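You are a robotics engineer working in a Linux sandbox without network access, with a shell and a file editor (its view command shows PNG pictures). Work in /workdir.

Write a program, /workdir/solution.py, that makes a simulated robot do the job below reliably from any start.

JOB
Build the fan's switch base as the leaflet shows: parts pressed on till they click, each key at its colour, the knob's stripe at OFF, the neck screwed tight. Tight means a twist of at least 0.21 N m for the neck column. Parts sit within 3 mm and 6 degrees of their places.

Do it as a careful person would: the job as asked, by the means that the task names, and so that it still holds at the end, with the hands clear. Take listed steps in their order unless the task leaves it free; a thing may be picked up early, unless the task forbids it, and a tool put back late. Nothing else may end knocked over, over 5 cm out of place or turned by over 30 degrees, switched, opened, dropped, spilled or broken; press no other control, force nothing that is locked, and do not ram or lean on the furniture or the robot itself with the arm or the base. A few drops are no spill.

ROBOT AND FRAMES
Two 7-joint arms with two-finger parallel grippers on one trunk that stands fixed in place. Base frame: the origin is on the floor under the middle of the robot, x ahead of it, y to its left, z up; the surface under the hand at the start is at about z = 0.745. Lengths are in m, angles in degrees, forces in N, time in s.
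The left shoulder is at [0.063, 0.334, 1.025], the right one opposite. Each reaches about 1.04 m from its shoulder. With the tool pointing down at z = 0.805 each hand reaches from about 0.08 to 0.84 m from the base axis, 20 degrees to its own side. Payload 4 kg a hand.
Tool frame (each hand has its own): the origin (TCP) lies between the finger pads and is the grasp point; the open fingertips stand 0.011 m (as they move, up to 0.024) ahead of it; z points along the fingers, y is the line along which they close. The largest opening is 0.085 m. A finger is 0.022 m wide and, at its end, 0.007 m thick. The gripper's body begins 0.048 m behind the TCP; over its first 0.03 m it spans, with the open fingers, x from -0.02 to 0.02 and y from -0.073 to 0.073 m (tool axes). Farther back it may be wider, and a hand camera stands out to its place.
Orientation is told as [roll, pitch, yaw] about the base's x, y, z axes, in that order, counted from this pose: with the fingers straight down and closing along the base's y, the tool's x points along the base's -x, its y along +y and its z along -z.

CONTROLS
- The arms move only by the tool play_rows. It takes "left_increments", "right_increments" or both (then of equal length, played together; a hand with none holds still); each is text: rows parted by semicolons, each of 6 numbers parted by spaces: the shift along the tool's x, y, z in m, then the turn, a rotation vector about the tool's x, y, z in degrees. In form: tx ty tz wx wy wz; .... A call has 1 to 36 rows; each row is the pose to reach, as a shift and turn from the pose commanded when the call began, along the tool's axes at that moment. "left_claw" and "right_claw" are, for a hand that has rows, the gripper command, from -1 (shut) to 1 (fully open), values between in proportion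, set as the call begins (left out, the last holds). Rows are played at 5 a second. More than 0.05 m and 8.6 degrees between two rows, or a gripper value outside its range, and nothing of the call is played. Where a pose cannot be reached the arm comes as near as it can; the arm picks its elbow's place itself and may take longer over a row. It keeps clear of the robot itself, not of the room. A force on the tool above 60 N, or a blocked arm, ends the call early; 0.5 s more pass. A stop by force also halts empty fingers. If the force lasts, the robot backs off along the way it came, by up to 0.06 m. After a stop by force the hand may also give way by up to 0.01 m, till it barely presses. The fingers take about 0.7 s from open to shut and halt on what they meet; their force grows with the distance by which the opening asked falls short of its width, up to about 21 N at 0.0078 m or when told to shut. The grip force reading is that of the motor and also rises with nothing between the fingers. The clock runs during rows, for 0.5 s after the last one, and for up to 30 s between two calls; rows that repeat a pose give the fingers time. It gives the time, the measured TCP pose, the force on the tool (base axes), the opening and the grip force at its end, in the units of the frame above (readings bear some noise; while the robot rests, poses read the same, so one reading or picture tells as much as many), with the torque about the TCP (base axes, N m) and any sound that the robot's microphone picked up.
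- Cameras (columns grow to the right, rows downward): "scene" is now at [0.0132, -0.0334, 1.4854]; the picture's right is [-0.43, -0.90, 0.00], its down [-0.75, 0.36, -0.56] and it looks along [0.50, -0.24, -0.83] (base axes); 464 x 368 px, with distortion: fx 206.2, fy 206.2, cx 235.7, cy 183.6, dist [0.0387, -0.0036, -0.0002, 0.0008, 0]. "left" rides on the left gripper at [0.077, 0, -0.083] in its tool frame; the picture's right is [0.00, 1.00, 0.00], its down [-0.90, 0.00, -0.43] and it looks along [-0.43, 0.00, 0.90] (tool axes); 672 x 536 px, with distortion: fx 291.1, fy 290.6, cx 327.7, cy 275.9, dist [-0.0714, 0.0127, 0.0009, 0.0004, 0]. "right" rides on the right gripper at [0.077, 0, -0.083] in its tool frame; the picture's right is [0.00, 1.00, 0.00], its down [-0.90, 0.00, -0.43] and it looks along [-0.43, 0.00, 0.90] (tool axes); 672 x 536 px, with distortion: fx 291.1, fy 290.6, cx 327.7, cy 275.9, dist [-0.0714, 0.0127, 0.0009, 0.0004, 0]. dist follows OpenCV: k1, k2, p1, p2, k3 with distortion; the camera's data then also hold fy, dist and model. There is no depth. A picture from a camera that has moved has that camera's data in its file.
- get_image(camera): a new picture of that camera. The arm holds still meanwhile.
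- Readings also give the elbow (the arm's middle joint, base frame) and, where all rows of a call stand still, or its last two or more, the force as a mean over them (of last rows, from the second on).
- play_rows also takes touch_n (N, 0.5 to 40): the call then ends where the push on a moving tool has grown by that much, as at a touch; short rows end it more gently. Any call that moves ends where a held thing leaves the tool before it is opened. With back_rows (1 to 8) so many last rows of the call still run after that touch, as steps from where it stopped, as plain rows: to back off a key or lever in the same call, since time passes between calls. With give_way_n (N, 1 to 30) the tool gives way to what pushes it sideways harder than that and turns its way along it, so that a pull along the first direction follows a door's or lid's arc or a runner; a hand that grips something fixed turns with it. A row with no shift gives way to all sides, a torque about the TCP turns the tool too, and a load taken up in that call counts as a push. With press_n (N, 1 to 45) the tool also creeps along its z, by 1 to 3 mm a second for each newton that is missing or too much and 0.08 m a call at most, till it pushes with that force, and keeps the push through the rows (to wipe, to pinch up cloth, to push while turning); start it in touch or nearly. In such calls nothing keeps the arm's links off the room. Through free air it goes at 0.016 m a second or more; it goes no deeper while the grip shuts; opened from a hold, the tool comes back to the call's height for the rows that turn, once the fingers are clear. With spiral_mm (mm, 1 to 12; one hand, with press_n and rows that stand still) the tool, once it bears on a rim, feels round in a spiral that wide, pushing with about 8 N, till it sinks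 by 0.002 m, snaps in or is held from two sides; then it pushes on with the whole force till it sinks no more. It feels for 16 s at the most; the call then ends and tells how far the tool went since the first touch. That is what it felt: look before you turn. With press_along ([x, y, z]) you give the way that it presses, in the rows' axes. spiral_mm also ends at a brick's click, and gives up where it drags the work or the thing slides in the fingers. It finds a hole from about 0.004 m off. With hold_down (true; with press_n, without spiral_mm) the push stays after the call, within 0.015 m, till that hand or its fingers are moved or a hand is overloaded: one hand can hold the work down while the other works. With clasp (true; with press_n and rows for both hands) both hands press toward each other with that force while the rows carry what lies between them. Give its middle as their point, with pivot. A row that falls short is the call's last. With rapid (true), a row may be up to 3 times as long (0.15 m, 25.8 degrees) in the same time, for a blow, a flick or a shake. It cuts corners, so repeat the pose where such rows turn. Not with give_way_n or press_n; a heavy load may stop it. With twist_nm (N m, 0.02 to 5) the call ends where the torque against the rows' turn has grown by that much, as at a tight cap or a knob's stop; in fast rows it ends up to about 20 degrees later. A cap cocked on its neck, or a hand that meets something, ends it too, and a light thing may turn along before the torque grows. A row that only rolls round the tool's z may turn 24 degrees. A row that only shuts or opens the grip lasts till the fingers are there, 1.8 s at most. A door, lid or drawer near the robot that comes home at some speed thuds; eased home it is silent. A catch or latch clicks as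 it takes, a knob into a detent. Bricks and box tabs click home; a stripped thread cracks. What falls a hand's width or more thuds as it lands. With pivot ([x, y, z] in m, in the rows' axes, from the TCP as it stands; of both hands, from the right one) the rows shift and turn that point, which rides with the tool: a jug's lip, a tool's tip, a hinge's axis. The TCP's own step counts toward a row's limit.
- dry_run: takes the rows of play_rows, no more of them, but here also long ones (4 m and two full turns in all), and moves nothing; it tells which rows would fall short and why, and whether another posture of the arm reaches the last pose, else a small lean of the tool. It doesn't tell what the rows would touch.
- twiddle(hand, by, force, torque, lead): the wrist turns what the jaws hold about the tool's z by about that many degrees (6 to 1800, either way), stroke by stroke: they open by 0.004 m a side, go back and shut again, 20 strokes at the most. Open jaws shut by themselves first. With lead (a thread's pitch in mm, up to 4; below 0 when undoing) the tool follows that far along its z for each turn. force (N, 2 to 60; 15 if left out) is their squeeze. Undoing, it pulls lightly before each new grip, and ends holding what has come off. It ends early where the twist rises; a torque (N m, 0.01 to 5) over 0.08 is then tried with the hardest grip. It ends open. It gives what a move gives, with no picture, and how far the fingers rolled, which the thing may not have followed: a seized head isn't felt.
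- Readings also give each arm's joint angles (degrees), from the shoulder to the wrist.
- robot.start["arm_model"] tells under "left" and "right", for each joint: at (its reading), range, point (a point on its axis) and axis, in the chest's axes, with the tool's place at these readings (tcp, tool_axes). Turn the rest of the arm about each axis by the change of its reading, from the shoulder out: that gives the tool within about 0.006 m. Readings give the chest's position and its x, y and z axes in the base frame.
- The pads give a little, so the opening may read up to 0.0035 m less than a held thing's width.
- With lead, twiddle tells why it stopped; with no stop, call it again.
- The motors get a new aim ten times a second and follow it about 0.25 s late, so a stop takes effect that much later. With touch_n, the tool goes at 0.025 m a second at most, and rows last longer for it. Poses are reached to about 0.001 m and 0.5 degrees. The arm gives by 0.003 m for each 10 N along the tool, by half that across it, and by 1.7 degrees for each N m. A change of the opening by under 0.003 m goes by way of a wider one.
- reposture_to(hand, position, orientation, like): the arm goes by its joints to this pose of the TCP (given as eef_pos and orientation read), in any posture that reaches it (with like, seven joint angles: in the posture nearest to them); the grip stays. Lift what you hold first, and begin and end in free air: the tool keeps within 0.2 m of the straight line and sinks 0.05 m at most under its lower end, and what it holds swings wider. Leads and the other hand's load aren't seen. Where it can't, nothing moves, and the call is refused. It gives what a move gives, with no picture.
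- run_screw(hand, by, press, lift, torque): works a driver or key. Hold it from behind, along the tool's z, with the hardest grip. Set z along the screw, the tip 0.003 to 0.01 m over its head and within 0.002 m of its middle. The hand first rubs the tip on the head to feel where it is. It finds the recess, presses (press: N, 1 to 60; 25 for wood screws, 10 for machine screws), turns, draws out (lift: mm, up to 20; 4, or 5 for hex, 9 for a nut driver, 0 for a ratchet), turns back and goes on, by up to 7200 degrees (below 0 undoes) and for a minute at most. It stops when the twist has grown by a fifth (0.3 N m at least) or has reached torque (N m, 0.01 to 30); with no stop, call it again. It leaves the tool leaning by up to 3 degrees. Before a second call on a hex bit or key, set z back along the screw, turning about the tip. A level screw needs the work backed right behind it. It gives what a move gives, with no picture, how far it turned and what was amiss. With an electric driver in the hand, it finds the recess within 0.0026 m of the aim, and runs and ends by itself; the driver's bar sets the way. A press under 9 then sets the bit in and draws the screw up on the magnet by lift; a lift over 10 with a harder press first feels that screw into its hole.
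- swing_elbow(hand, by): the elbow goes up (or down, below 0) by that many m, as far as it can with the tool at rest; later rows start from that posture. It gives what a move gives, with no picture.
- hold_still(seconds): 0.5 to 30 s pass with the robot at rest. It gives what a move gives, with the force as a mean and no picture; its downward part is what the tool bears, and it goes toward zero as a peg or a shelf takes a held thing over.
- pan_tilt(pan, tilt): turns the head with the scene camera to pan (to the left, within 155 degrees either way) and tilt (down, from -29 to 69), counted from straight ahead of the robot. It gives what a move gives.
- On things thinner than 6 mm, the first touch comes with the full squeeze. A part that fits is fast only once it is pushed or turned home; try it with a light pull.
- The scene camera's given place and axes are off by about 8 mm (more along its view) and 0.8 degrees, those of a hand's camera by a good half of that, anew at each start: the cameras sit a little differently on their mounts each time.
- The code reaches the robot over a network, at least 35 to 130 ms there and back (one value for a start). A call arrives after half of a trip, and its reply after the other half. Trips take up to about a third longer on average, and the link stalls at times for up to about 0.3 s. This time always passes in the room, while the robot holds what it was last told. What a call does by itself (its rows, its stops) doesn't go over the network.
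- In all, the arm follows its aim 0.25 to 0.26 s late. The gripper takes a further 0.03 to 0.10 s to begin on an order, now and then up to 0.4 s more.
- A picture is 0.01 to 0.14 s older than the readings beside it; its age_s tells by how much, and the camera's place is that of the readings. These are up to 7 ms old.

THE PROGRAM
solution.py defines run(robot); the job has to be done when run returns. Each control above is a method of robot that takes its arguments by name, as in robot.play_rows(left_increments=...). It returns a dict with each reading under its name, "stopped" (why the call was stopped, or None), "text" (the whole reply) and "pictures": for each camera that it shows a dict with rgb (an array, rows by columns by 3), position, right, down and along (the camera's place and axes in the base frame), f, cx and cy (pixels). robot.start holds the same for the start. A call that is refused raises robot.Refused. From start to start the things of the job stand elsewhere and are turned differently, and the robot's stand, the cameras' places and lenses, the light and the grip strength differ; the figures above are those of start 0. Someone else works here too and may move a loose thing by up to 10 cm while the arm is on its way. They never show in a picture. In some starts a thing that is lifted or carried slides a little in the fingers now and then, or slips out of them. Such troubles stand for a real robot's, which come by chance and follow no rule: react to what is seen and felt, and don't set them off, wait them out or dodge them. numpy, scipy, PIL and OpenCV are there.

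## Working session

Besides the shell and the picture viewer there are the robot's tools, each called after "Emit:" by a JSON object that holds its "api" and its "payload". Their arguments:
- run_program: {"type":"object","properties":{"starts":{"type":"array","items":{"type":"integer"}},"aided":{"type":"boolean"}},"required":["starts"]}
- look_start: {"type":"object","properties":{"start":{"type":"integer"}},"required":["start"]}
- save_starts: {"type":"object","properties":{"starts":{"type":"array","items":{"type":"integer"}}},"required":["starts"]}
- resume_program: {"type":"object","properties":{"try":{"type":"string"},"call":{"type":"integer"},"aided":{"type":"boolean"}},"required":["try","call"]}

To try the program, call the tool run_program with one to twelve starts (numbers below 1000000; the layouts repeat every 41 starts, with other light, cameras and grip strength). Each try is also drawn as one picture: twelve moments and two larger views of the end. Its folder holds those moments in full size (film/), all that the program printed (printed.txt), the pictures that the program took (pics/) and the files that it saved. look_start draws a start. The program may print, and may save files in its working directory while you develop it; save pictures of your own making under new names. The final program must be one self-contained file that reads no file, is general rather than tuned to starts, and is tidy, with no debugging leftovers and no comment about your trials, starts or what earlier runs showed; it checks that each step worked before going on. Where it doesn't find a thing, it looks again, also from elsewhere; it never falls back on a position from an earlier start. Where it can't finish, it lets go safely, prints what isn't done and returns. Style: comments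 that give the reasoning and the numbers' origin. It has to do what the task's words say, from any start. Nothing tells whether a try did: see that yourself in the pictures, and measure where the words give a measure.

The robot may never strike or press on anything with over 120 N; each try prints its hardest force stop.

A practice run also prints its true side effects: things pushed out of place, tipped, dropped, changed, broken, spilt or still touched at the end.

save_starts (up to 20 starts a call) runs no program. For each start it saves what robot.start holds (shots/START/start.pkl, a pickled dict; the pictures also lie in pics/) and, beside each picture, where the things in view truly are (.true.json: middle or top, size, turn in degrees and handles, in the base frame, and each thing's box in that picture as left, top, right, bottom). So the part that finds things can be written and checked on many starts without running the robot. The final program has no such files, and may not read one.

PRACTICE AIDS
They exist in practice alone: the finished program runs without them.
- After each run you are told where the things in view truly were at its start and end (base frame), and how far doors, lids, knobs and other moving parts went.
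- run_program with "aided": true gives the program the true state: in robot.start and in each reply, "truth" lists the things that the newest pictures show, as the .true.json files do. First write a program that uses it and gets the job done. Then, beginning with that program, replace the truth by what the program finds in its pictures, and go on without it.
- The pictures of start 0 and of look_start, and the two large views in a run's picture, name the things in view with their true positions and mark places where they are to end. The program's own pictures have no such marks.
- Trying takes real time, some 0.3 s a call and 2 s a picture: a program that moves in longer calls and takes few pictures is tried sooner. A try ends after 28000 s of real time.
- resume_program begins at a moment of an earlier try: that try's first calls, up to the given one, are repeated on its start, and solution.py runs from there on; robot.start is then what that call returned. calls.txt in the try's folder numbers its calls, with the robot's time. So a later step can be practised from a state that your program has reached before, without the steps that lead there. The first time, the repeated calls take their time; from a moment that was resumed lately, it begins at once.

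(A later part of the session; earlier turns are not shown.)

```bash
cd /workdir; cat src/30_view.py src/40_scene.py
```

```text
# ----------------------------------------------------------------------------------------------
# Pictures, and fitting models to their edges
# ----------------------------------------------------------------------------------------------
BORDER = 24         # px added round a picture, since taking out the lens's barrel widens it
MOUNT_DOUBT = (5, 5, 8, 0.6, 0.6, 0.6)      # mm and degrees by which a hand camera may sit off its told place


class View:
    """One picture, redrawn as a pinhole camera would have taken it."""

    def __init__(self, picture, hand):
        self.hand = hand
        self.f, self.centre = picture["f"], np.array([picture["cx"], picture["cy"]]) + BORDER
        height, width = picture["rgb"].shape[:2]
        lens = np.array([[picture["f"], 0, picture["cx"]], [0, picture.get("fy", self.f), picture["cy"]], [0, 0, 1]])
        plain = np.array([[self.f, 0, self.centre[0]], [0, self.f, self.centre[1]], [0, 0, 1]])
        u, v = cv2.initUndistortRectifyMap(lens, np.array(picture.get("dist", [0] * 5), float), None, plain,
                                           (width + 2 * BORDER, height + 2 * BORDER), cv2.CV_32FC1)
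        self.rgb = cv2.remap(np.ascontiguousarray(picture["rgb"]), u, v, cv2.INTER_CUBIC, borderMode=cv2.BORDER_REPLICATE)
        self.framed = (u > 2) & (v > 2) & (u < width - 3) & (v < height - 3)
        self.framed[[0, -1]] = self.framed[:, [0, -1]] = False
        self.free = self.past_fingers = self.framed     # where neither the hand nor its load is in the way; where the hand is not
        self.tints = {}
        axes = np.c_[picture["right"], picture["down"], picture["along"]]
        self.told = pose(picture["position"], Rotation.from_matrix(axes).as_matrix())

    def tone(self):
        """Colours on a root scale, on which steps in dark and in light places weigh alike."""
        return cv2.GaussianBlur(np.sqrt(self.rgb.astype(np.float32) + 4) * 16, (0, 0), 0.7)

    @property
    def hues(self):
        """Lightness and two colour ratios, relative to the wood. Upright faces are darker and, lit
        from the bench, yellower than level ones; the last term takes that out of the lightness."""
        logs = np.log(cv2.GaussianBlur(self.rgb.astype(np.float32), (0, 0), 0.6) + 10) - np.log(self.hand.wood + 10, dtype=np.float32)
        red, green, blue = cv2.split(logs)
        return (red + green + blue) / 3 + 1.7 * (green - blue), red - green, green - blue

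    def tint(self, name):
        """How well each pixel has this tint, 0 to 255."""
        if not self.tints:
            hues = self.hues
            for key, ranges in TINTS.items():
                depth = [np.minimum(h - lo, hi - h) / soft for h, (lo, hi), soft in zip(hues, ranges, (0.3, 0.08, 0.08))]
                self.tints[key] = (255 * np.clip(0.5 + functools.reduce(np.minimum, depth), 0, 1)).astype(np.uint8)
        return self.tints[name]

    @property
    def pose(self):
        return self.told @ self.hand.mount_error

    def outline(self, corners, pad, into, value=1):
        """Paint the hull of these points, `pad` px wider, into a mask. What lies behind the camera
        is cut off along the lines between the points."""
        q = apply(inv(self.pose), corners)
        front, behind = q[q[:, 2] > 0.01], q[q[:, 2] <= 0.01]
        if len(front):
            cuts = front[:, None] + (behind - front[:, None]) * ((0.01 - front[:, None, 2:]) / (behind[:, 2:] - front[:, None, 2:]))
            q = np.vstack([front, cuts.reshape(-1, 3)])
            hull = cv2.convexHull(np.round(self.centre + self.f * q[:, :2] / q[:, 2:]).astype(np.int32))
            cv2.fillPoly(into, [hull], value)
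            cv2.polylines(into, [hull], True, value, 2 * pad + 1)

    def leave_out(self, point_sets, pad):
        mask = np.zeros(self.free.shape, np.uint8)
        for corners in point_sets:
            self.outline(corners, pad, mask)
        self.free = self.free & (mask == 0)

    def with_load(self):
        """The same picture for a look at what the hand holds."""
        view = copy.copy(self)
        view.free = self.past_fingers
        return view

    def project(self, points):
        q = apply(inv(self.pose), points)
        return self.centre + self.f * q[..., :2] / np.maximum(q[..., 2:], 0.005)

    def rays(self, pixels):
        q = (np.asarray(pixels, float) - self.centre) / self.f
        return np.concatenate([q, np.ones_like(q[..., :1])], -1) @ self.pose[:3, :3].T

    def on_level(self, pixels, z):
        ray, eye = self.rays(pixels), self.pose[:3, 3]
        return eye + ray * ((z - eye[2]) / np.minimum(ray[..., 2:], -1e-3))

    def shows(self, pixels):
        return look_up(self.free, pixels)


def look_up(image, pixels):
    """The nearest pixels' values; beyond the image those of its border."""
    u = np.clip(pixels[..., 0] + 0.5, 0, image.shape[1] - 1).astype(int)
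    return image[np.clip(pixels[..., 1] + 0.5, 0, image.shape[0] - 1).astype(int), u]


def sample(image, pixels):
    pixels = pixels.astype(np.float32)
    return cv2.remap(image, pixels[..., 0], pixels[..., 1], cv2.INTER_LINEAR, borderMode=cv2.BORDER_REPLICATE)


def match_edges(view, shape, T, reach, others=(), tint=None):
    """For each edge sample of the model that shows, look `reach` px across the edge for the best
    colour step. Gives the samples' indices and places, the rate at which a sample moves across
    its edge (px for each m), the step's distance (px) and its strength (0 to 1). With a `tint`
    only the model's outline is matched, to where that tint ends: coarser, but it cannot be led
    astray by a neighbouring edge."""
    camera = view.pose
    index, outline = shape.visible(apply(inv(T), camera[:3, 3]))
    index = index[outline] if tint else index
    points = apply(T, shape.points[index])
    keep = view.shows(view.project(points))
    for other, at in others:
        keep &= ~other.blocks(apply(inv(at), points), apply(inv(at), camera[:3, 3]))
    index, points = index[keep], points[keep]
    if not len(index):
        return index, points, points, np.zeros(0), np.zeros(0)
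    q, pixel = apply(inv(camera), points), view.project(points)
    along = unit(view.project(points + 0.1 * MM * shape.tangents[index] @ T[:3, :3].T) - pixel)
    across = np.c_[-along[:, 1], along[:, 0]]
    steps = np.arange(-np.ceil(reach) - 1.5, np.ceil(reach) + 1.6, 0.5)
    line = pixel[:, None] + steps[:, None] * across[:, None]
    image = view.tint(tint) if tint else view.tone
    colours = np.mean([np.atleast_3d(sample(image, line + k * along[:, None])) for k in (-1.2, 0, 1.2)], 0) * (0.15 if tint else 1)
    slope = np.linalg.norm(colours[:, 2:] - colours[:, :-2], axis=2)
    left, mid, right, steps = slope[:, :-2], slope[:, 1:-1], slope[:, 2:], steps[2:-2]
    strength = mid ** 2 / (mid ** 2 + 6.0 ** 2)             # grain alone makes steps of about 2
    merit = np.sqrt(mid) * strength * np.exp(-(steps / reach) ** 2) * (mid >= left) * (mid > right)
    at = np.arange(len(index)), merit.argmax(1)
    offset = steps[at[1]] + 0.25 * np.clip((left - right)[at] / np.minimum((left - 2 * mid + right)[at], -1e-6), -1, 1)
    rate = np.c_[across, -(across * q[:, :2]).sum(1) / q[:, 2]] * (view.f / q[:, 2:])
    return index, points, rate @ camera[:3, :3].T, offset, strength[at] * (merit[at] > 0)


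def nudged(T, step, about):
    return shifted(turned(T, cv2.Rodrigues(step[3:6])[0], about), step[:3])




def fit(shape, T, views, reaches, doubt, others=(), axes=np.eye(3), tint=None, calibrate=None):
    """Move a model till its edges lie on the pictures' edges, looking less far (`reaches`, px) in
    each round. `doubt` is how far (3 x mm, 3 x degrees, along `axes`) the first guess may be off.
    Given a hand to `calibrate`, the seat of its camera is fitted as well. Gives the pose and the
    share of the edge samples that found an edge."""
    first, frame = T, np.kron(np.eye(2), axes)
    scale = np.r_[[MM] * 3, [np.radians(1)] * 3]
    prior = 1 / (np.r_[np.maximum(doubt, 1e-3), MOUNT_DOUBT if calibrate else [1e-3] * 6] * np.tile(scale, 2)) ** 2
    for reach in reaches:
        middle, mount = apply(T, shape.middle), calibrate.mount_error if calibrate else np.eye(4)
        gone = np.r_[frame.T @ np.r_[middle - apply(first, shape.middle), rotvec(T[:3, :3] @ first[:3, :3].T)],
                     mount[:3, 3], rotvec(mount[:3, :3])]
        A, b, found = np.diag(prior), -prior * gone, [np.zeros(0)]
        for view in views:
            _, points, rate, offset, strength = match_edges(view, shape, T, reach, others, tint)
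            own_rate, own_points = rate @ view.pose[:3, :3], apply(inv(view.pose), points)
            J = np.c_[np.c_[rate, np.cross(points - middle, rate)] @ frame, -own_rate, -np.cross(own_points, own_rate)]
            weight = strength / (1 + (offset / (0.25 * reach + 0.1)) ** 2)
            A, b = A + J.T @ (J * weight[:, None]), b + J.T @ (weight * offset)
            found.append(strength / (1 + offset ** 4))
        step = 1.2 * np.linalg.solve(A, b)          # reweighting makes a plain step fall short
        T = nudged(T, frame @ step[:6], middle)
        if calibrate:
            calibrate.mount_error = mount @ nudged(np.eye(4), step[6:], np.zeros(3))
    found = np.concatenate(found)
    return T, found.sum() / max(len(found), 20)


# ----------------------------------------------------------------------------------------------
# Finding things: try many poses against the colours in the pictures, then fit the best to the edges
# ----------------------------------------------------------------------------------------------
AREA = np.array([[0.25, -0.9], [1.1, 0.3]])         # the part of the bench that the right arm can work on
UNSURE = 0.35                                       # the score of a pose that no picture shows
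FOUND = 0.55
CLOTH = ("yellow", "green")                         # the clothes that lie on the bench
UPRIGHT, OVERTURNED = np.eye(3), turn(EX, 180)
ON_SIDES = [turn(EX, 90), turn(EX, -90), turn(EY, 90), turn(EY, -90)]


class Thing:
    """Something on the bench. `rests` are the ways in which it can lie, `period` the turn about its
    own z after which it looks the same (0 if it is round)."""

    def __init__(self, name, shape, rests=(UPRIGHT,), period=360):
        self.name, self.shape, self.rests, self.period = name, shape, rests, period
        self.T = None           # its pose, while it is known
        self.tint = shape.solids[0].tint

    @property
    def middle(self):
        return apply(self.T, self.shape.middle)

    def resting(self, T):
        """The way of lying that this pose is nearest to. A round thing can lie on any line of its side."""
        up = T[2, :3]
        if self.period or abs(up[2]) > 0.7:
            return max([UPRIGHT, OVERTURNED] + ON_SIDES, key=lambda rest: rest[2] @ up)
        return align(up * [1, 1, 0], EZ)

    def likest(self, T, other):
        """Of the poses that look the same as T, the one nearest to the other."""
        spin, step = heading(T[:3, :3].T @ other[:3, 0]), self.period or 0.01
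        return T @ pose(R=turn(EZ, step * round(spin / step)))

    def apart(self, T, lift=0.0):
        """How far its farthest corner, lifted so, is from where the pose T would have it."""
        return np.linalg.norm(apply(self.T, self.shape.rough) + lift - apply(T, self.shape.rough), axis=1).max()


def grid(low, high, cell):
    return np.stack(np.meshgrid(*(np.arange(a, b, cell) for a, b in zip(low, high)), indexing="ij"), -1)


def at_height(xy, z):
    return np.concatenate([xy, np.broadcast_to(z, xy.shape[:-1])[..., None]], -1)


def place_all(poses, points):
    return points @ poses[:, :3, :3].transpose(0, 2, 1) + poses[:, None, :3, 3]


class Evidence:
    """What one picture says about one thing, given where the other things stand. Their pixels do
    not count against it, as they may hide it, nor for it if they are of its colour."""

    def __init__(self, view, thing, others):
        self.view, self.thing = view, thing
        cover = np.zeros(view.free.shape, np.uint8)
        for other in others:
            view.outline(apply(other.T, other.shape.corners), 2, cover)
        for other in others:
            alike = thing.tint == other.tint or other.shape is LEAFLET
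            for piece in [other.shape] if alike else other.shape.solids + other.shape.marks:
                if alike or piece.tint in (thing.tint, "grey", None):
                    view.outline(apply(other.T, piece.corners), 2, cover, 2)
        self.usable, self.bare = view.free & (cover < 2), view.free & (cover == 0)
        # Round the thing there should be wood, cloth or another thing, and least of all its own colour.
        odd = (255 - functools.reduce(np.maximum, map(view.tint, ("wood",) + CLOTH))) // 2 * self.bare
        self.amiss = np.where(view.free, np.maximum(view.tint(thing.tint) * self.usable, odd), 50)

    def read(self, pixels, tint):
        """How well these pixels have the tint, and how far that is to be trusted (both 0 to 1)."""
        match = look_up(self.view.tint(tint), pixels) / 255 * look_up(self.usable, pixels)
        return match, np.maximum(look_up(self.bare, pixels), match)

    def weigh(self, poses):
        """For each pose: what speaks for it, and the share of it that the picture shows. The thing's
        colours inside its outline speak for it, anything amiss just outside against it."""
        view, shape = self.view, self.thing.shape
        points, tints, shares = shape.paint
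        sight = view.pose[:3, 3] - place_all(poses, shape.middle[None])[:, 0]
        facing = shares[(np.einsum("nij,ni->nj", poses[:, :3, :3], sight) @ SIGHTS.T).argmax(1)]
        pixels = view.project(place_all(poses, points))
        gain, shown = 0, 0
        for k in set(tints):
            match, trust = self.read(pixels[:, tints == k], list(TINTS)[k])
            gain += (facing[:, tints == k] * trust * (match - UNSURE)).sum(1)
            shown += (facing[:, tints == k] * trust).sum(1)
        corners = view.project(place_all(poses, shape.rough))
        ways = circle(1, n=16)
        hull = np.take_along_axis(corners, (corners @ ways.T).argmax(1)[..., None], 1)
        hull += ways * np.maximum(2.5, 0.15 * shape.radius * view.f / np.linalg.norm(sight, axis=1))[:, None, None]
        sides = np.roll(hull, -1, 1) - hull
        beyond = np.mean([look_up(self.amiss, hull + s * sides) for s in (0.17, 0.5, 0.83)], 0) / 255
        lengths = np.linalg.norm(sides, axis=2)
        framed = (facing * look_up(view.free, pixels)).sum(1)
        return gain - shown * (beyond * lengths).sum(1) / lengths.sum(1), 0.6 * shown + 0.4 * framed


def score(evidence, poses):
    """How well each pose agrees with all the pictures: about 0.9 for the true one."""
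    middle = apply(poses[0], evidence[0].thing.shape.middle)
    weights = np.array([1 / np.linalg.norm(e.view.pose[:3, 3] - middle) for e in evidence])
    gain, shown = np.tensordot(weights / weights.max(), np.array([e.weigh(poses) for e in evidence]), 1)
    return UNSURE + gain / (shown + 0.1)


class Scene:
    """What is known of the bench."""

    def __init__(self, things):
        self.things = things
        self.board = None
        self.cloth = np.zeros((0, 3))                           # points on the clothes
        self.bench, self.beyond = np.zeros((0, 2)), np.zeros((0, 2))     # points on bare wood, and off the bench

    def others(self, *left_out):
        return [thing for thing in self.things if thing.T is not None and thing not in left_out]

    def off_board(self, xy):
        """How far these points lie beyond the board's edge (below 0 on it), and the way out there."""
        if self.board is None:
            return np.ones(xy.shape[:-1]), np.broadcast_to(EX, xy.shape[:-1] + (3,))
        sides = BOARD.solids[0]
        beyond = apply(inv(self.board), at_height(xy, TABLE)) @ sides.normals[:4].T - sides.offsets[:4]
        return beyond.max(-1), sides.normals[beyond.argmax(-1)] @ self.board[:3, :3].T

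    def floor(self, xy, pad=0.0):
        return TABLE + BOARD_THICKNESS * (self.off_board(xy)[0] < pad)

    def settle(self, shape, turns, xy):
        """The poses in which a thing, turned so, comes to rest with its middle over these points.
        With its middle just past the board's edge it leans from there down to the bench."""
        corners = (shape.corners - shape.middle) @ turns.transpose(0, 2, 1)
        height = -corners[..., 2].min(1)
        beyond, out = self.off_board(xy)
        along = np.einsum("nki,ni->nk", corners, out)
        along = np.where(corners[..., 2] < 3.2 * MM - height[:, None], along, 0)
        ahead, behind = along.max(1), -along.min(1)
        tilt = np.zeros(len(xy))
        for _ in range(4):
            run = beyond + ahead * np.cos(tilt) - height * np.sin(tilt)
            tilt = np.arctan2(BOARD_THICKNESS, np.maximum(run, 0.011)) * (beyond > 0) * (beyond < behind)
        turns = Rotation.from_rotvec(np.cross(EZ, out) * tilt[:, None]).as_matrix() @ turns
        poses = np.tile(np.eye(4), (len(xy), 1, 1))
        poses[:, :3, :3], poses[:, :2, 3] = turns, xy - (turns @ shape.middle)[:, :2]
        poses[:, 2, 3] = self.floor(xy) - (turns[:, 2] @ shape.corners.T).min(1)
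        return poses

    def seeds(self, thing, evidence, low, high):
        """The places where a patch of the thing's colour and size stands out."""
        size = np.sort(thing.shape.hi - thing.shape.lo)
        cell = np.clip(size[1] / 6, 0.003, 0.012)
        places = at_height(grid(low, high, cell), TABLE + BOARD_THICKNESS + size[0] / 2)
        match, trust = np.sum([e.read(e.view.project(places), thing.tint) for e in evidence], 0)
        plan, spot = (match / (trust + 0.3)).astype(np.float32), 0.3 * np.sqrt(size[1] * size[2]) / cell
        plan = cv2.GaussianBlur(plan, (0, 0), spot) - cv2.GaussianBlur(plan, (0, 0), 3 * spot)
        peaks = (plan == cv2.dilate(plan, np.ones((int(4 * spot) | 1,) * 2))) & (plan > max(0.04, 0.3 * plan.max()))
        return places[peaks][np.argsort(-plan[peaks])[:6]]

    def guesses(self, thing, evidence, seed):
        """The best poses round a seed, one for each way of lying and each sector of its heading."""
        shape, rng, kept = thing.shape, np.random.default_rng(0), []
        span = 3 if shape.radius > 0.04 else 2         # on a long thing the seed may lie far from the middle
        spots = seed[:2] + grid((-span, -span), (span + 1, span + 1), 1).reshape(-1, 2) * 0.16 * shape.radius
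        for rest in thing.rests:
            period = thing.period if abs(rest[2, 2]) > 0.5 else 360
            for sector in range(0, max(period, 1), 90):
                yaws = np.arange(sector, sector + 90, 15) if period else np.zeros(1)
                kept.append([rest, np.c_[np.tile(spots, (len(yaws), 1)), np.repeat(yaws, len(spots))]])
        for round_ in range(4):         # keep the better half, and look closer round each one's best
            rests = np.concatenate([np.tile(rest, (len(tries), 1, 1)) for rest, tries in kept])
            tries = np.concatenate([tries for _, tries in kept])
            poses = self.settle(shape, Rotation.from_rotvec(np.radians(tries[:, 2:]) * EZ).as_matrix() @ rests, tries[:, :2])
            scores = score(evidence, poses)
            best = sorted((i[scores[i].argmax()] for i in np.split(np.arange(len(tries)), len(kept))), key=lambda i: -scores[i])
            best = [i for i in best[:max(6, len(best) // 2)] if scores[i] > scores[best[0]] - 0.25]
            if scores[best[0]] < UNSURE:
                break
            scatter = np.array([0.1 * shape.radius, 0.1 * shape.radius, 7]) / 1.7 ** round_
            kept = [[rests[i], tries[i] + np.r_[np.zeros((1, 3)), rng.normal(size=(39, 3))] * scatter] for i in best]
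        return [(scores[i], poses[i]) for i in best]

    def evidence(self, thing, views):
        return [Evidence(view, thing, self.others(thing)) for view in views]

    def search(self, thing, views, near=None, within=0.0):
        """The thing's best pose in these pictures and its score, or (None, 0)."""
        evidence, found = self.evidence(thing, views), []
        low, high = AREA if near is None else (near[:2] - within - thing.shape.radius, near[:2] + within + thing.shape.radius)
        for seed in self.seeds(thing, evidence, low, high):
            showing = nearest(evidence, seed, thing.shape.radius)
            found += [(s, T, showing) for s, T in self.guesses(thing, showing, seed)] if showing else []
        found.sort(key=lambda f: -f[0])
        best = (0, None, 0)
        for s, T, showing in found[:6]:
            if s > max(found[0][0] - 0.15, UNSURE):
                T, edges = self.refine(thing, T, [e.view for e in showing], (3, 2, 1.5, 1.5))
                colour = score(showing, T[None])[0]
                best = max(best, (colour + 0.6 * edges, T, colour), key=lambda b: b[0])
        return best[1:]

    def find_leaflet(self, foot, views):
        """Its lower edge is a line as long as the sheet with wood before it and paper behind."""
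        best = (0.25, None)
        for yaw in range(-30, 31, 2):
            frame = pose(np.r_[foot.T[:2, 3], TABLE], foot.T[:3, :3] @ turn(EZ, yaw))
            places = apply(frame, at_height(grid((-0.5, 0.06), (0.5, 0.36), 0.004), 0.0))
            seen = [(view, view.project(places)) for view in views]
            count = sum(view.shows(pixels) for view, pixels in seen) + 0.1
            wood, paper = (sum(look_up(view.tint(tint), pixels) / 255 * view.shows(pixels) for view, pixels in seen) / count
                           for tint in ("wood", "white"))
            edge = (wood[:, :-3] * paper[:, 3:]).astype(np.float32)
            line = 3 * cv2.blur(edge, (1, 105), borderType=cv2.BORDER_CONSTANT) - 2 * cv2.blur(edge, (1, 125), borderType=cv2.BORDER_CONSTANT)
            i, j = np.unravel_index(line.argmax(), line.shape)
            best = max(best, (line[i, j], pose(places[i, j + 2], frame[:3, :3])), key=lambda b: b[0])
        if best[1] is not None:
            return fit(LEAFLET, best[1], views, (8, 5, 3, 2), (10, 5, 0, 0, 0, 2), axes=best[1][:3, :3])[0]

    def map_bench(self, views):
        """Tell bare wood from cloth and from the void beyond the bench's edges."""
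        places = at_height(grid(AREA[0] - 0.05, AREA[1] + 0.15, 0.01), TABLE + BOARD_THICKNESS / 2)
        wood, cloth, count = np.zeros((3,) + places.shape[:2])
        for view in views:
            cover = np.zeros(view.free.shape, np.uint8)
            for thing in self.others():
                view.outline(apply(thing.T, thing.shape.corners), 4, cover)
            pixels = view.project(places)
            seen = look_up(view.free & (cover == 0), pixels)
            wood += seen * look_up(view.tint("wood"), pixels) / 255
            cloth += seen * np.max([look_up(view.tint(tint), pixels) for tint in CLOTH], 0) / 255
            count += seen
        disc = cv2.getStructuringElement(cv2.MORPH_ELLIPSE, (3, 3))
        odd = cv2.morphologyEx((wood < 0.6 * count).astype(np.uint8), cv2.MORPH_OPEN, disc) > 0
        self.bench, self.beyond = places[::2, ::2, :2][(~odd & (count > 0))[::2, ::2]], places[odd][:, :2]
        # A heap of cloth is up to 0.11 m high, and no steeper than about 50 degrees from its rim.
        heap = cv2.morphologyEx((cloth > 0.5 * count).astype(np.uint8), cv2.MORPH_OPEN, disc)
        inward = 0.01 * cv2.distanceTransform(heap, cv2.DIST_L2, 3)
        self.cloth = at_height(places[..., :2], TABLE + np.minimum(0.005 + 1.2 * inward, 0.11))[heap > 0]

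    def hiding(self, thing, T, *left_out):
        """The things near enough to hide some of this one."""
        return [(other.shape, other.T) for other in self.others(thing, *left_out)
                if np.linalg.norm(other.middle - T[:3, 3]) < other.shape.radius + thing.shape.radius + 0.05]

    def refine(self, thing, T, views, reaches, doubt=(3, 3, 1, 2, 2, 10)):
        return fit(thing.shape, T, views, reaches, doubt, self.hiding(thing, T))

    def measure(self, thing, T, views):
        """The last word on a pose. If the thing lies flat, its height and tilt are known better than
        pictures can tell; otherwise (on the board's edge, on cloth) they are fitted too."""
        loose, share = self.refine(thing, T, views, (3, 2, 1.5, 1.5), (3, 3, 3, 5, 5, 10) if views[1:] else (3, 3, 1, 2, 2, 10))
        middle = apply(loose, thing.shape.middle)
        flat = self.settle(thing.shape, (align(loose[:3, :3] @ thing.resting(loose)[2], EZ) @ loose[:3, :3])[None], middle[None, :2])[0]
        if angle(flat[2, :3], thing.resting(loose)[2]) < 0.1 and angle(flat[2, :3], loose[2, :3]) < 6:
            flat, flat_share = self.refine(thing, flat, views, (3, 2, 1.5, 1.5), (3, 3, 0, 0, 0, 10))
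            if flat_share > share - 0.08:
                return flat
        return loose


def nearest(evidence, place, radius, count=4):
    """The pictures that show this place best."""
    around = at_height(place[:2] + circle(0.7 * radius, n=8), place[2])
    worth = [e.view.shows(e.view.project(around)).mean() / np.linalg.norm(e.view.pose[:3, 3] - place) for e in evidence]
    return [evidence[i] for i in np.argsort(worth)[::-1][:count] if worth[i] > 0.3 * max(worth)]
```

```bash
cd /workdir; cat src/45_parts.py src/50_hand.py
```

```text
# ----------------------------------------------------------------------------------------------
# The parts: where they go, and by which faces they can be held
# ----------------------------------------------------------------------------------------------
class Grip:
    """Two opposite upright faces (mm), `width` apart along the heading `across` and `length` long,
    from z0 up to z1. `ledge` says that they stand on something that the fingertips must stay above."""

    def __init__(self, across, width, length, z0, z1, at=(0, 0), ledge=False):
        self.across, self.width = across, width * MM
        self.centre = np.r_[at, (z0 + z1) / 2] * MM
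        self.face = np.array([(0, y * length, z * (z1 - z0)) for y, z in grid((-0.45, -0.45), (0.5, 0.5), 0.1).reshape(-1, 2)]) * MM
        self.ample = min(22 / length, 1) * min(22 / (z1 - z0), 1)       # the share of the face that a pad can cover
        self.lowest = (z0 + 1.2) * MM if ledge else -1.0


class Part(Thing):
    """`seat` is its place in the foot (mm). `catch` is how far above that it first meets something if
    it comes down beside its place, `lowest` how near to its underside the fingertips may come
    there, and `button` where shut fingers can press it home (None if it has no click)."""

    def __init__(self, name, shape, rests, period, grips, seat, catch, lowest, button):
        super().__init__(name, shape, rests, period)
        self.grips, self.seat, self.catch, self.lowest = grips, np.array(seat) * MM, catch * MM, lowest * MM
        self.button = None if button is None else np.array(button) * MM

    def holds(self):
        """(grip, closing direction) for all ways to close on it; a round grip (across None) has many."""
        level = heading(np.cross(self.T[2, :3], EZ))
        return [(grip, turn(EZ, across)) for grip in self.grips
                for across in (level + np.arange(0, 180, 15) if grip.across is None else [grip.across])]

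    def seats(self):
        """Its poses in the foot's frame that all count as right."""
        return [pose(self.seat, turn(EZ, yaw)) for yaw in range(0, 360, self.period or 30)]


def make_parts():
    """The parts in the leaflet's order. The keys' places are read from the panel later."""
    upright, lying = [UPRIGHT], ON_SIDES[:1]
    inside = [
        Part("weight", WEIGHT, upright + ON_SIDES[2:3], 180, [Grip(0, 36, 70, 0, 22), Grip(90, 70, 36, 0, 22)], (-46, 26, 10), 19, 5, None),
        Part("capacitor", CAPACITOR, upright + lying, 180, [Grip(0, 36, 13, 0, 19), Grip(90, 13, 36, 0, 19)], (0, -2, 10), 6, 7.5, (0, 0, 18.7)),
        Part("switch block", BLOCK, upright + ON_SIDES[:2], 360, [Grip(90, 20, 60, 0, 18), Grip(0, 43, 9, 18, 34, (0, -3), True)],
             (0, -42, 10), 6, 7.5, (14.5, -3, 41)),
        Part("timer", TIMER, upright + ON_SIDES, 360, [Grip(0, 48, 40, 0, 21), Grip(90, 40, 48, 0, 21)], (52, 20, 10), 6, 7.5, (4, 0, 40.5)),
        Part("panel", PANEL, upright, 360, [Grip(None, 38, 8, 8.8, 21, (0, 40), True)], (0, 0, 30), 26, 10, None),
        Part("neck", NECK, upright + lying, 0, [Grip(None, 30, 8, 24, 52)], (0, 40, 51), 11, 28, None)]
    keys = [Part(f"{colour} key", shape, upright + lying + ON_SIDES[2:3], 180, [Grip(90, 28, 23, 0, 13), Grip(0, 23, 28, 0, 13)],
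                 (0, -45, 44), 7, 2, (0, 0, 14)) for colour, shape in KEYS.items()]
    outside = [Part("knob", KNOB, upright, 360, [Grip(None, 32, 8, 0, 16)], (56, 20, 41), 9.5, 3, (0, 0, 16.5)),
               Part("lens", LENS, upright + lying, 0, [Grip(None, 16, 6, 0, 11)], (-52, 20, 39), 6, 2, (0, 0, 15))]
    return inside, keys, outside


# ----------------------------------------------------------------------------------------------
# The arms
# ----------------------------------------------------------------------------------------------
CAMERA_AT = np.array([0.0769, 0, -0.0831])      # the hand camera's told place, in tool axes
CAMERA_AIM = unit(np.array([-0.1, 0, 1.0]))     # the middle of the part of its picture that the fingers leave free


class Trouble(Exception):
    """A step did not go as planned; the caller looks again or gives up."""


class Hand:
    """One arm: its readings, what it can reach, and its moves in base coordinates."""

    def __init__(self, robot, name, readings):
        self.robot, self.name, self.readings = robot, name, readings
        self.aim = self.pose                # rows count from the commanded pose, so it is kept here
        self.heard = ""
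        self.load = None                    # the part in the fingers
        self.held_at = np.eye(4)            # its pose in tool axes
        self.mount_error, self.wood = np.eye(4), None
        model = robot.start["arm_model"][name]
        chest = pose(readings["chest position"], np.array(readings["chest axes"]).T)
        points = apply(chest, model["point"])
        self.shoulder = points[1]
        self.upper_arm, self.forearm = np.linalg.norm(points[3] - points[1]), np.linalg.norm(points[5] - points[3])
        self.wrist_length = np.linalg.norm(apply(chest, model["tcp"]) - points[5])
        self.roll_zero = 0.0
        sign = np.sign(np.dot(model["axis"][6], model["tool_axes"][2]))
        self.roll_zero = sign * model["at"][6] - self.wrist_angles(self.pose, self.swivel)[1]

    def reading(self, key):
        return np.array(self.readings[f"{self.name}_{key}"], float)

    @property
    def pose(self):
        R = Rotation.from_euler("xyz", self.reading("orientation"), degrees=True).as_matrix()
        return pose(self.reading("eef_pos"), R @ TOOL_DOWN)

    @property
    def width(self):
        return float(self.reading("width"))

    # --- what the arm can reach ---
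    def to_wrist(self, T):
        return T[:3, 3] - self.wrist_length * T[:3, 2] - self.shoulder

    @property
    def swivel(self):
        """How far (degrees) the elbow is swung from straight above the line from shoulder to wrist."""
        line, elbow = unit(self.to_wrist(self.pose)), self.reading("elbow") - self.shoulder
        up = unit(EZ - line[2] * line)
        return np.degrees(np.arctan2(np.cross(line, up) @ elbow, up @ elbow))

    def wrist_angles(self, T, swivel=0.0):
        """The bend and the roll of the wrist with the tool at T."""
        line = self.to_wrist(T)
        length = min(np.linalg.norm(line), self.upper_arm + self.forearm - MM)
        along = (self.upper_arm ** 2 - self.forearm ** 2 + length ** 2) / (2 * length)
        up = turn(line, swivel) @ unit(EZ - unit(line)[2] * unit(line))
        forearm = (line - along * unit(line) - np.sqrt(max(self.upper_arm ** 2 - along ** 2, 0)) * up) @ T[:3, :3]
        return angle(forearm, EZ), (self.roll_zero + 270 - heading(forearm)) % 360 - 180

    def reaches(self, T, spare=1.0):
        """The wrist bends to 117 degrees and rolls to 175, and swings wildly when it is nearly
        straight. Goals keep well inside that; poses on the way (`spare` 0) only just."""
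        if not 0.26 + 0.02 * spare < np.linalg.norm(self.to_wrist(T)) < self.upper_arm + self.forearm - 0.003 - 0.005 * spare:
            return False
        bend, roll = self.wrist_angles(T)
        return 5 + 4 * spare < bend < 113 - 5 * spare and abs(roll) < 168 - 10 * spare

    def drawn_in(self, T):
        """T, moved level toward the shoulder as far as it must be for the arm to reach it."""
        line = self.to_wrist(T)
        most = np.sqrt(max((self.upper_arm + self.forearm - 0.006) ** 2 - line[2] ** 2, 0))
        return shifted(T, -unit(line * [1, 1, 0]) * max(np.linalg.norm(line[:2]) - most, 0))

    def straight_way(self, A, B):
        """Poses a row apart from A to B, rolling the way round that the wrist allows; None if the
        arm cannot follow them."""
        twist = heading(A[:3, :3].T @ align(B[:3, 2], A[:3, 2]) @ B[:3, 0])
        twist += 360 * round((self.wrist_angles(B)[1] - self.wrist_angles(A)[1] - twist) / 360)
        poses = [self.drawn_in(T) for T in between(A, B, 0.04, twist)]
        rolls = [self.wrist_angles(T)[1] for T in [A] + poses]
        if all(self.reaches(T, 0) for T in poses[2:]) and np.abs(np.diff(rolls)).max() < 60:
            return poses

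    def way(self, A, B):
        """The straight way, or else one through an upright pose at half reach, where the wrist is well bent."""
        if poses := self.straight_way(A, B):
            return poses
        middle = np.r_[self.shoulder[:2] + 0.56 * unit((A + B)[:2, 3] / 2 - self.shoulder[:2]), max(A[2, 3], B[2, 3]) + 0.03]
        for via in sorted((pose(middle, tool_axes(yaw)) for yaw in range(0, 360, 45)), key=lambda T: gap(A, T) + gap(T, B)):
            if (first := self.straight_way(A, via)) and (second := self.straight_way(via, B)):
                return first + second

    # --- calls ---
    def call(self, control, **arguments):
        try:
            reply = getattr(self.robot, control)(**arguments)
        except self.robot.Refused as refusal:
            raise Trouble(f"{control} was refused: {refusal}") from None
        self.readings.update({k: v for k, v in reply.items() if k not in ("pictures", "text", "stopped")})
        self.heard += " " + (reply.get("heard") or "")
        return reply

    def play(self, poses, opening=None, **options):
        """One call of play_rows through these poses. Gives the reason if it was stopped."""
        steps = [inv(self.aim) @ T for T in poses]
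        options[f"{self.name}_increments"] = ";".join(
            " ".join(f"{v:.5f}" for v in np.r_[S[:3, 3], np.degrees(rotvec(S[:3, :3]))]) for S in steps)
        if opening is not None:
            options[f"{self.name}_claw"] = float(np.clip(2 * opening / OPEN - 1, -1, 1))
        stopped = self.call("play_rows", **options)["stopped"]
        miss = inv(poses[-1]) @ self.pose
        if stopped and "on the row's line" in stopped:
            line = unit(poses[-1][:3, 3] - self.aim[:3, 3])
            self.aim = shifted(self.aim, line * (line @ (self.pose - self.aim)[:3, 3]))
        elif stopped or "press_n" in options or np.linalg.norm(miss[:3, 3]) > 3 * MM:
            self.aim = self.pose
        else:   # Each move lands some 0.7 mm off; only what stays over several is a wrong idea of the aim.
            self.aim = poses[-1] @ nudged(np.eye(4), 0.25 * np.r_[miss[:3, 3], rotvec(miss[:3, :3])], np.zeros(3))
        if self.load and (self.width < 0.004 or "left the tool" in (stopped or "")):
            self.load.T, self.load = self.pose @ self.held_at, None
            raise Trouble("it slipped out of the fingers")
        return stopped

    def move(self, poses, opening=None):
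        """Go through these poses in free air."""
        for first in range(0, len(poses), 35):
            rows = poses[first:first + 35]
            stopped = self.play([halfway(self.aim, rows[0])] + rows, opening)       # half a row, to set off gently
            if stopped or gap(self.pose, rows[-1]) > 0.008:
                raise Trouble(f"the arm did not get where it should ({stopped or 'out of reach'})")

    def slide(self, by, step=0.02):
        self.move([self.drawn_in(T) for T in between(self.aim, shifted(self.aim, by), step)])

    def feel(self, by, force, step):
        """Move straight till the push has grown by `force`. The arm stops 0.25 s late, which adds
        about 2 N for each mm of `step`."""
        return self.play(between(self.aim, shifted(self.aim, by), max(step, np.linalg.norm(by) / 35)), touch_n=force)

    def set_opening(self, opening):
        self.play([self.aim], opening)

    def let_go(self, opening):
        self.load.T, self.load = self.pose @ self.held_at, None
        self.set_opening(opening)

    def picture(self):
        view = View(self.call("get_image", camera=self.name)["pictures"][self.name], self)
        fingers, links, body = gripper(round(self.width / MM))
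        own = [apply(self.pose, solid.corners * [1, side, 1]) for solid in fingers + links + body[:1] for side in (1, -1)]
        view.leave_out(own, 3 if self.mount_error[:3, 3].any() else 20)
        view.past_fingers = view.free
        if self.load:
            view.leave_out([apply(self.pose @ self.held_at, self.load.shape.corners)], 8)
        return view


def gap(A, B):
    """How far apart two poses are: the way that a point 0.1 m from them has to go, at the most."""
    return np.linalg.norm(A[:3, 3] - B[:3, 3]) + 0.1 * np.linalg.norm(rotvec(A[:3, :3].T @ B[:3, :3]))


def halfway(A, B):
    return pose((A + B)[:3, 3] / 2, A[:3, :3] @ cv2.Rodrigues(rotvec(A[:3, :3].T @ B[:3, :3]) / 2)[0])


def between(A, B, step, twist=None):
    """Rows, a `step` and 8 degrees apart at the most, along the straight line from A to B. The tool's
    z swings over while it rolls by `twist`."""
    swing = align(A[:3, 2], B[:3, 2])
    twist = heading(A[:3, :3].T @ swing.T @ B[:3, 0]) if twist is None else twist
    count = max(np.linalg.norm(B[:3, 3] - A[:3, 3]) / step, np.hypot(twist, angle(A[:3, 2], B[:3, 2])) / 8, 0.5)
    return [pose(A[:3, 3] + s * (B - A)[:3, 3], cv2.Rodrigues(s * rotvec(swing))[0] @ A[:3, :3] @ turn(EZ, s * twist))
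            for s in np.linspace(0, 1, int(np.ceil(count - 0.01)) + 1)[1:]]


def tool_axes(yaw, fingers=-EZ):
    """The tool's axes with the fingers along this direction; seen from the camera they lie toward `yaw`."""
    return align(-EZ, fingers) @ turn(EZ, yaw) @ TOOL_DOWN


def leaning(toward, degrees):
    """The direction that leans from straight down by `degrees` toward a heading."""
    return turn(EZ, toward) @ turn(EY, -degrees) @ -EZ


def viewing(place, distance, R):
    """The tool's pose, with the axes R, from which its camera sees this place from this distance."""
    return pose(place - R @ (CAMERA_AT + distance * CAMERA_AIM), R)
```

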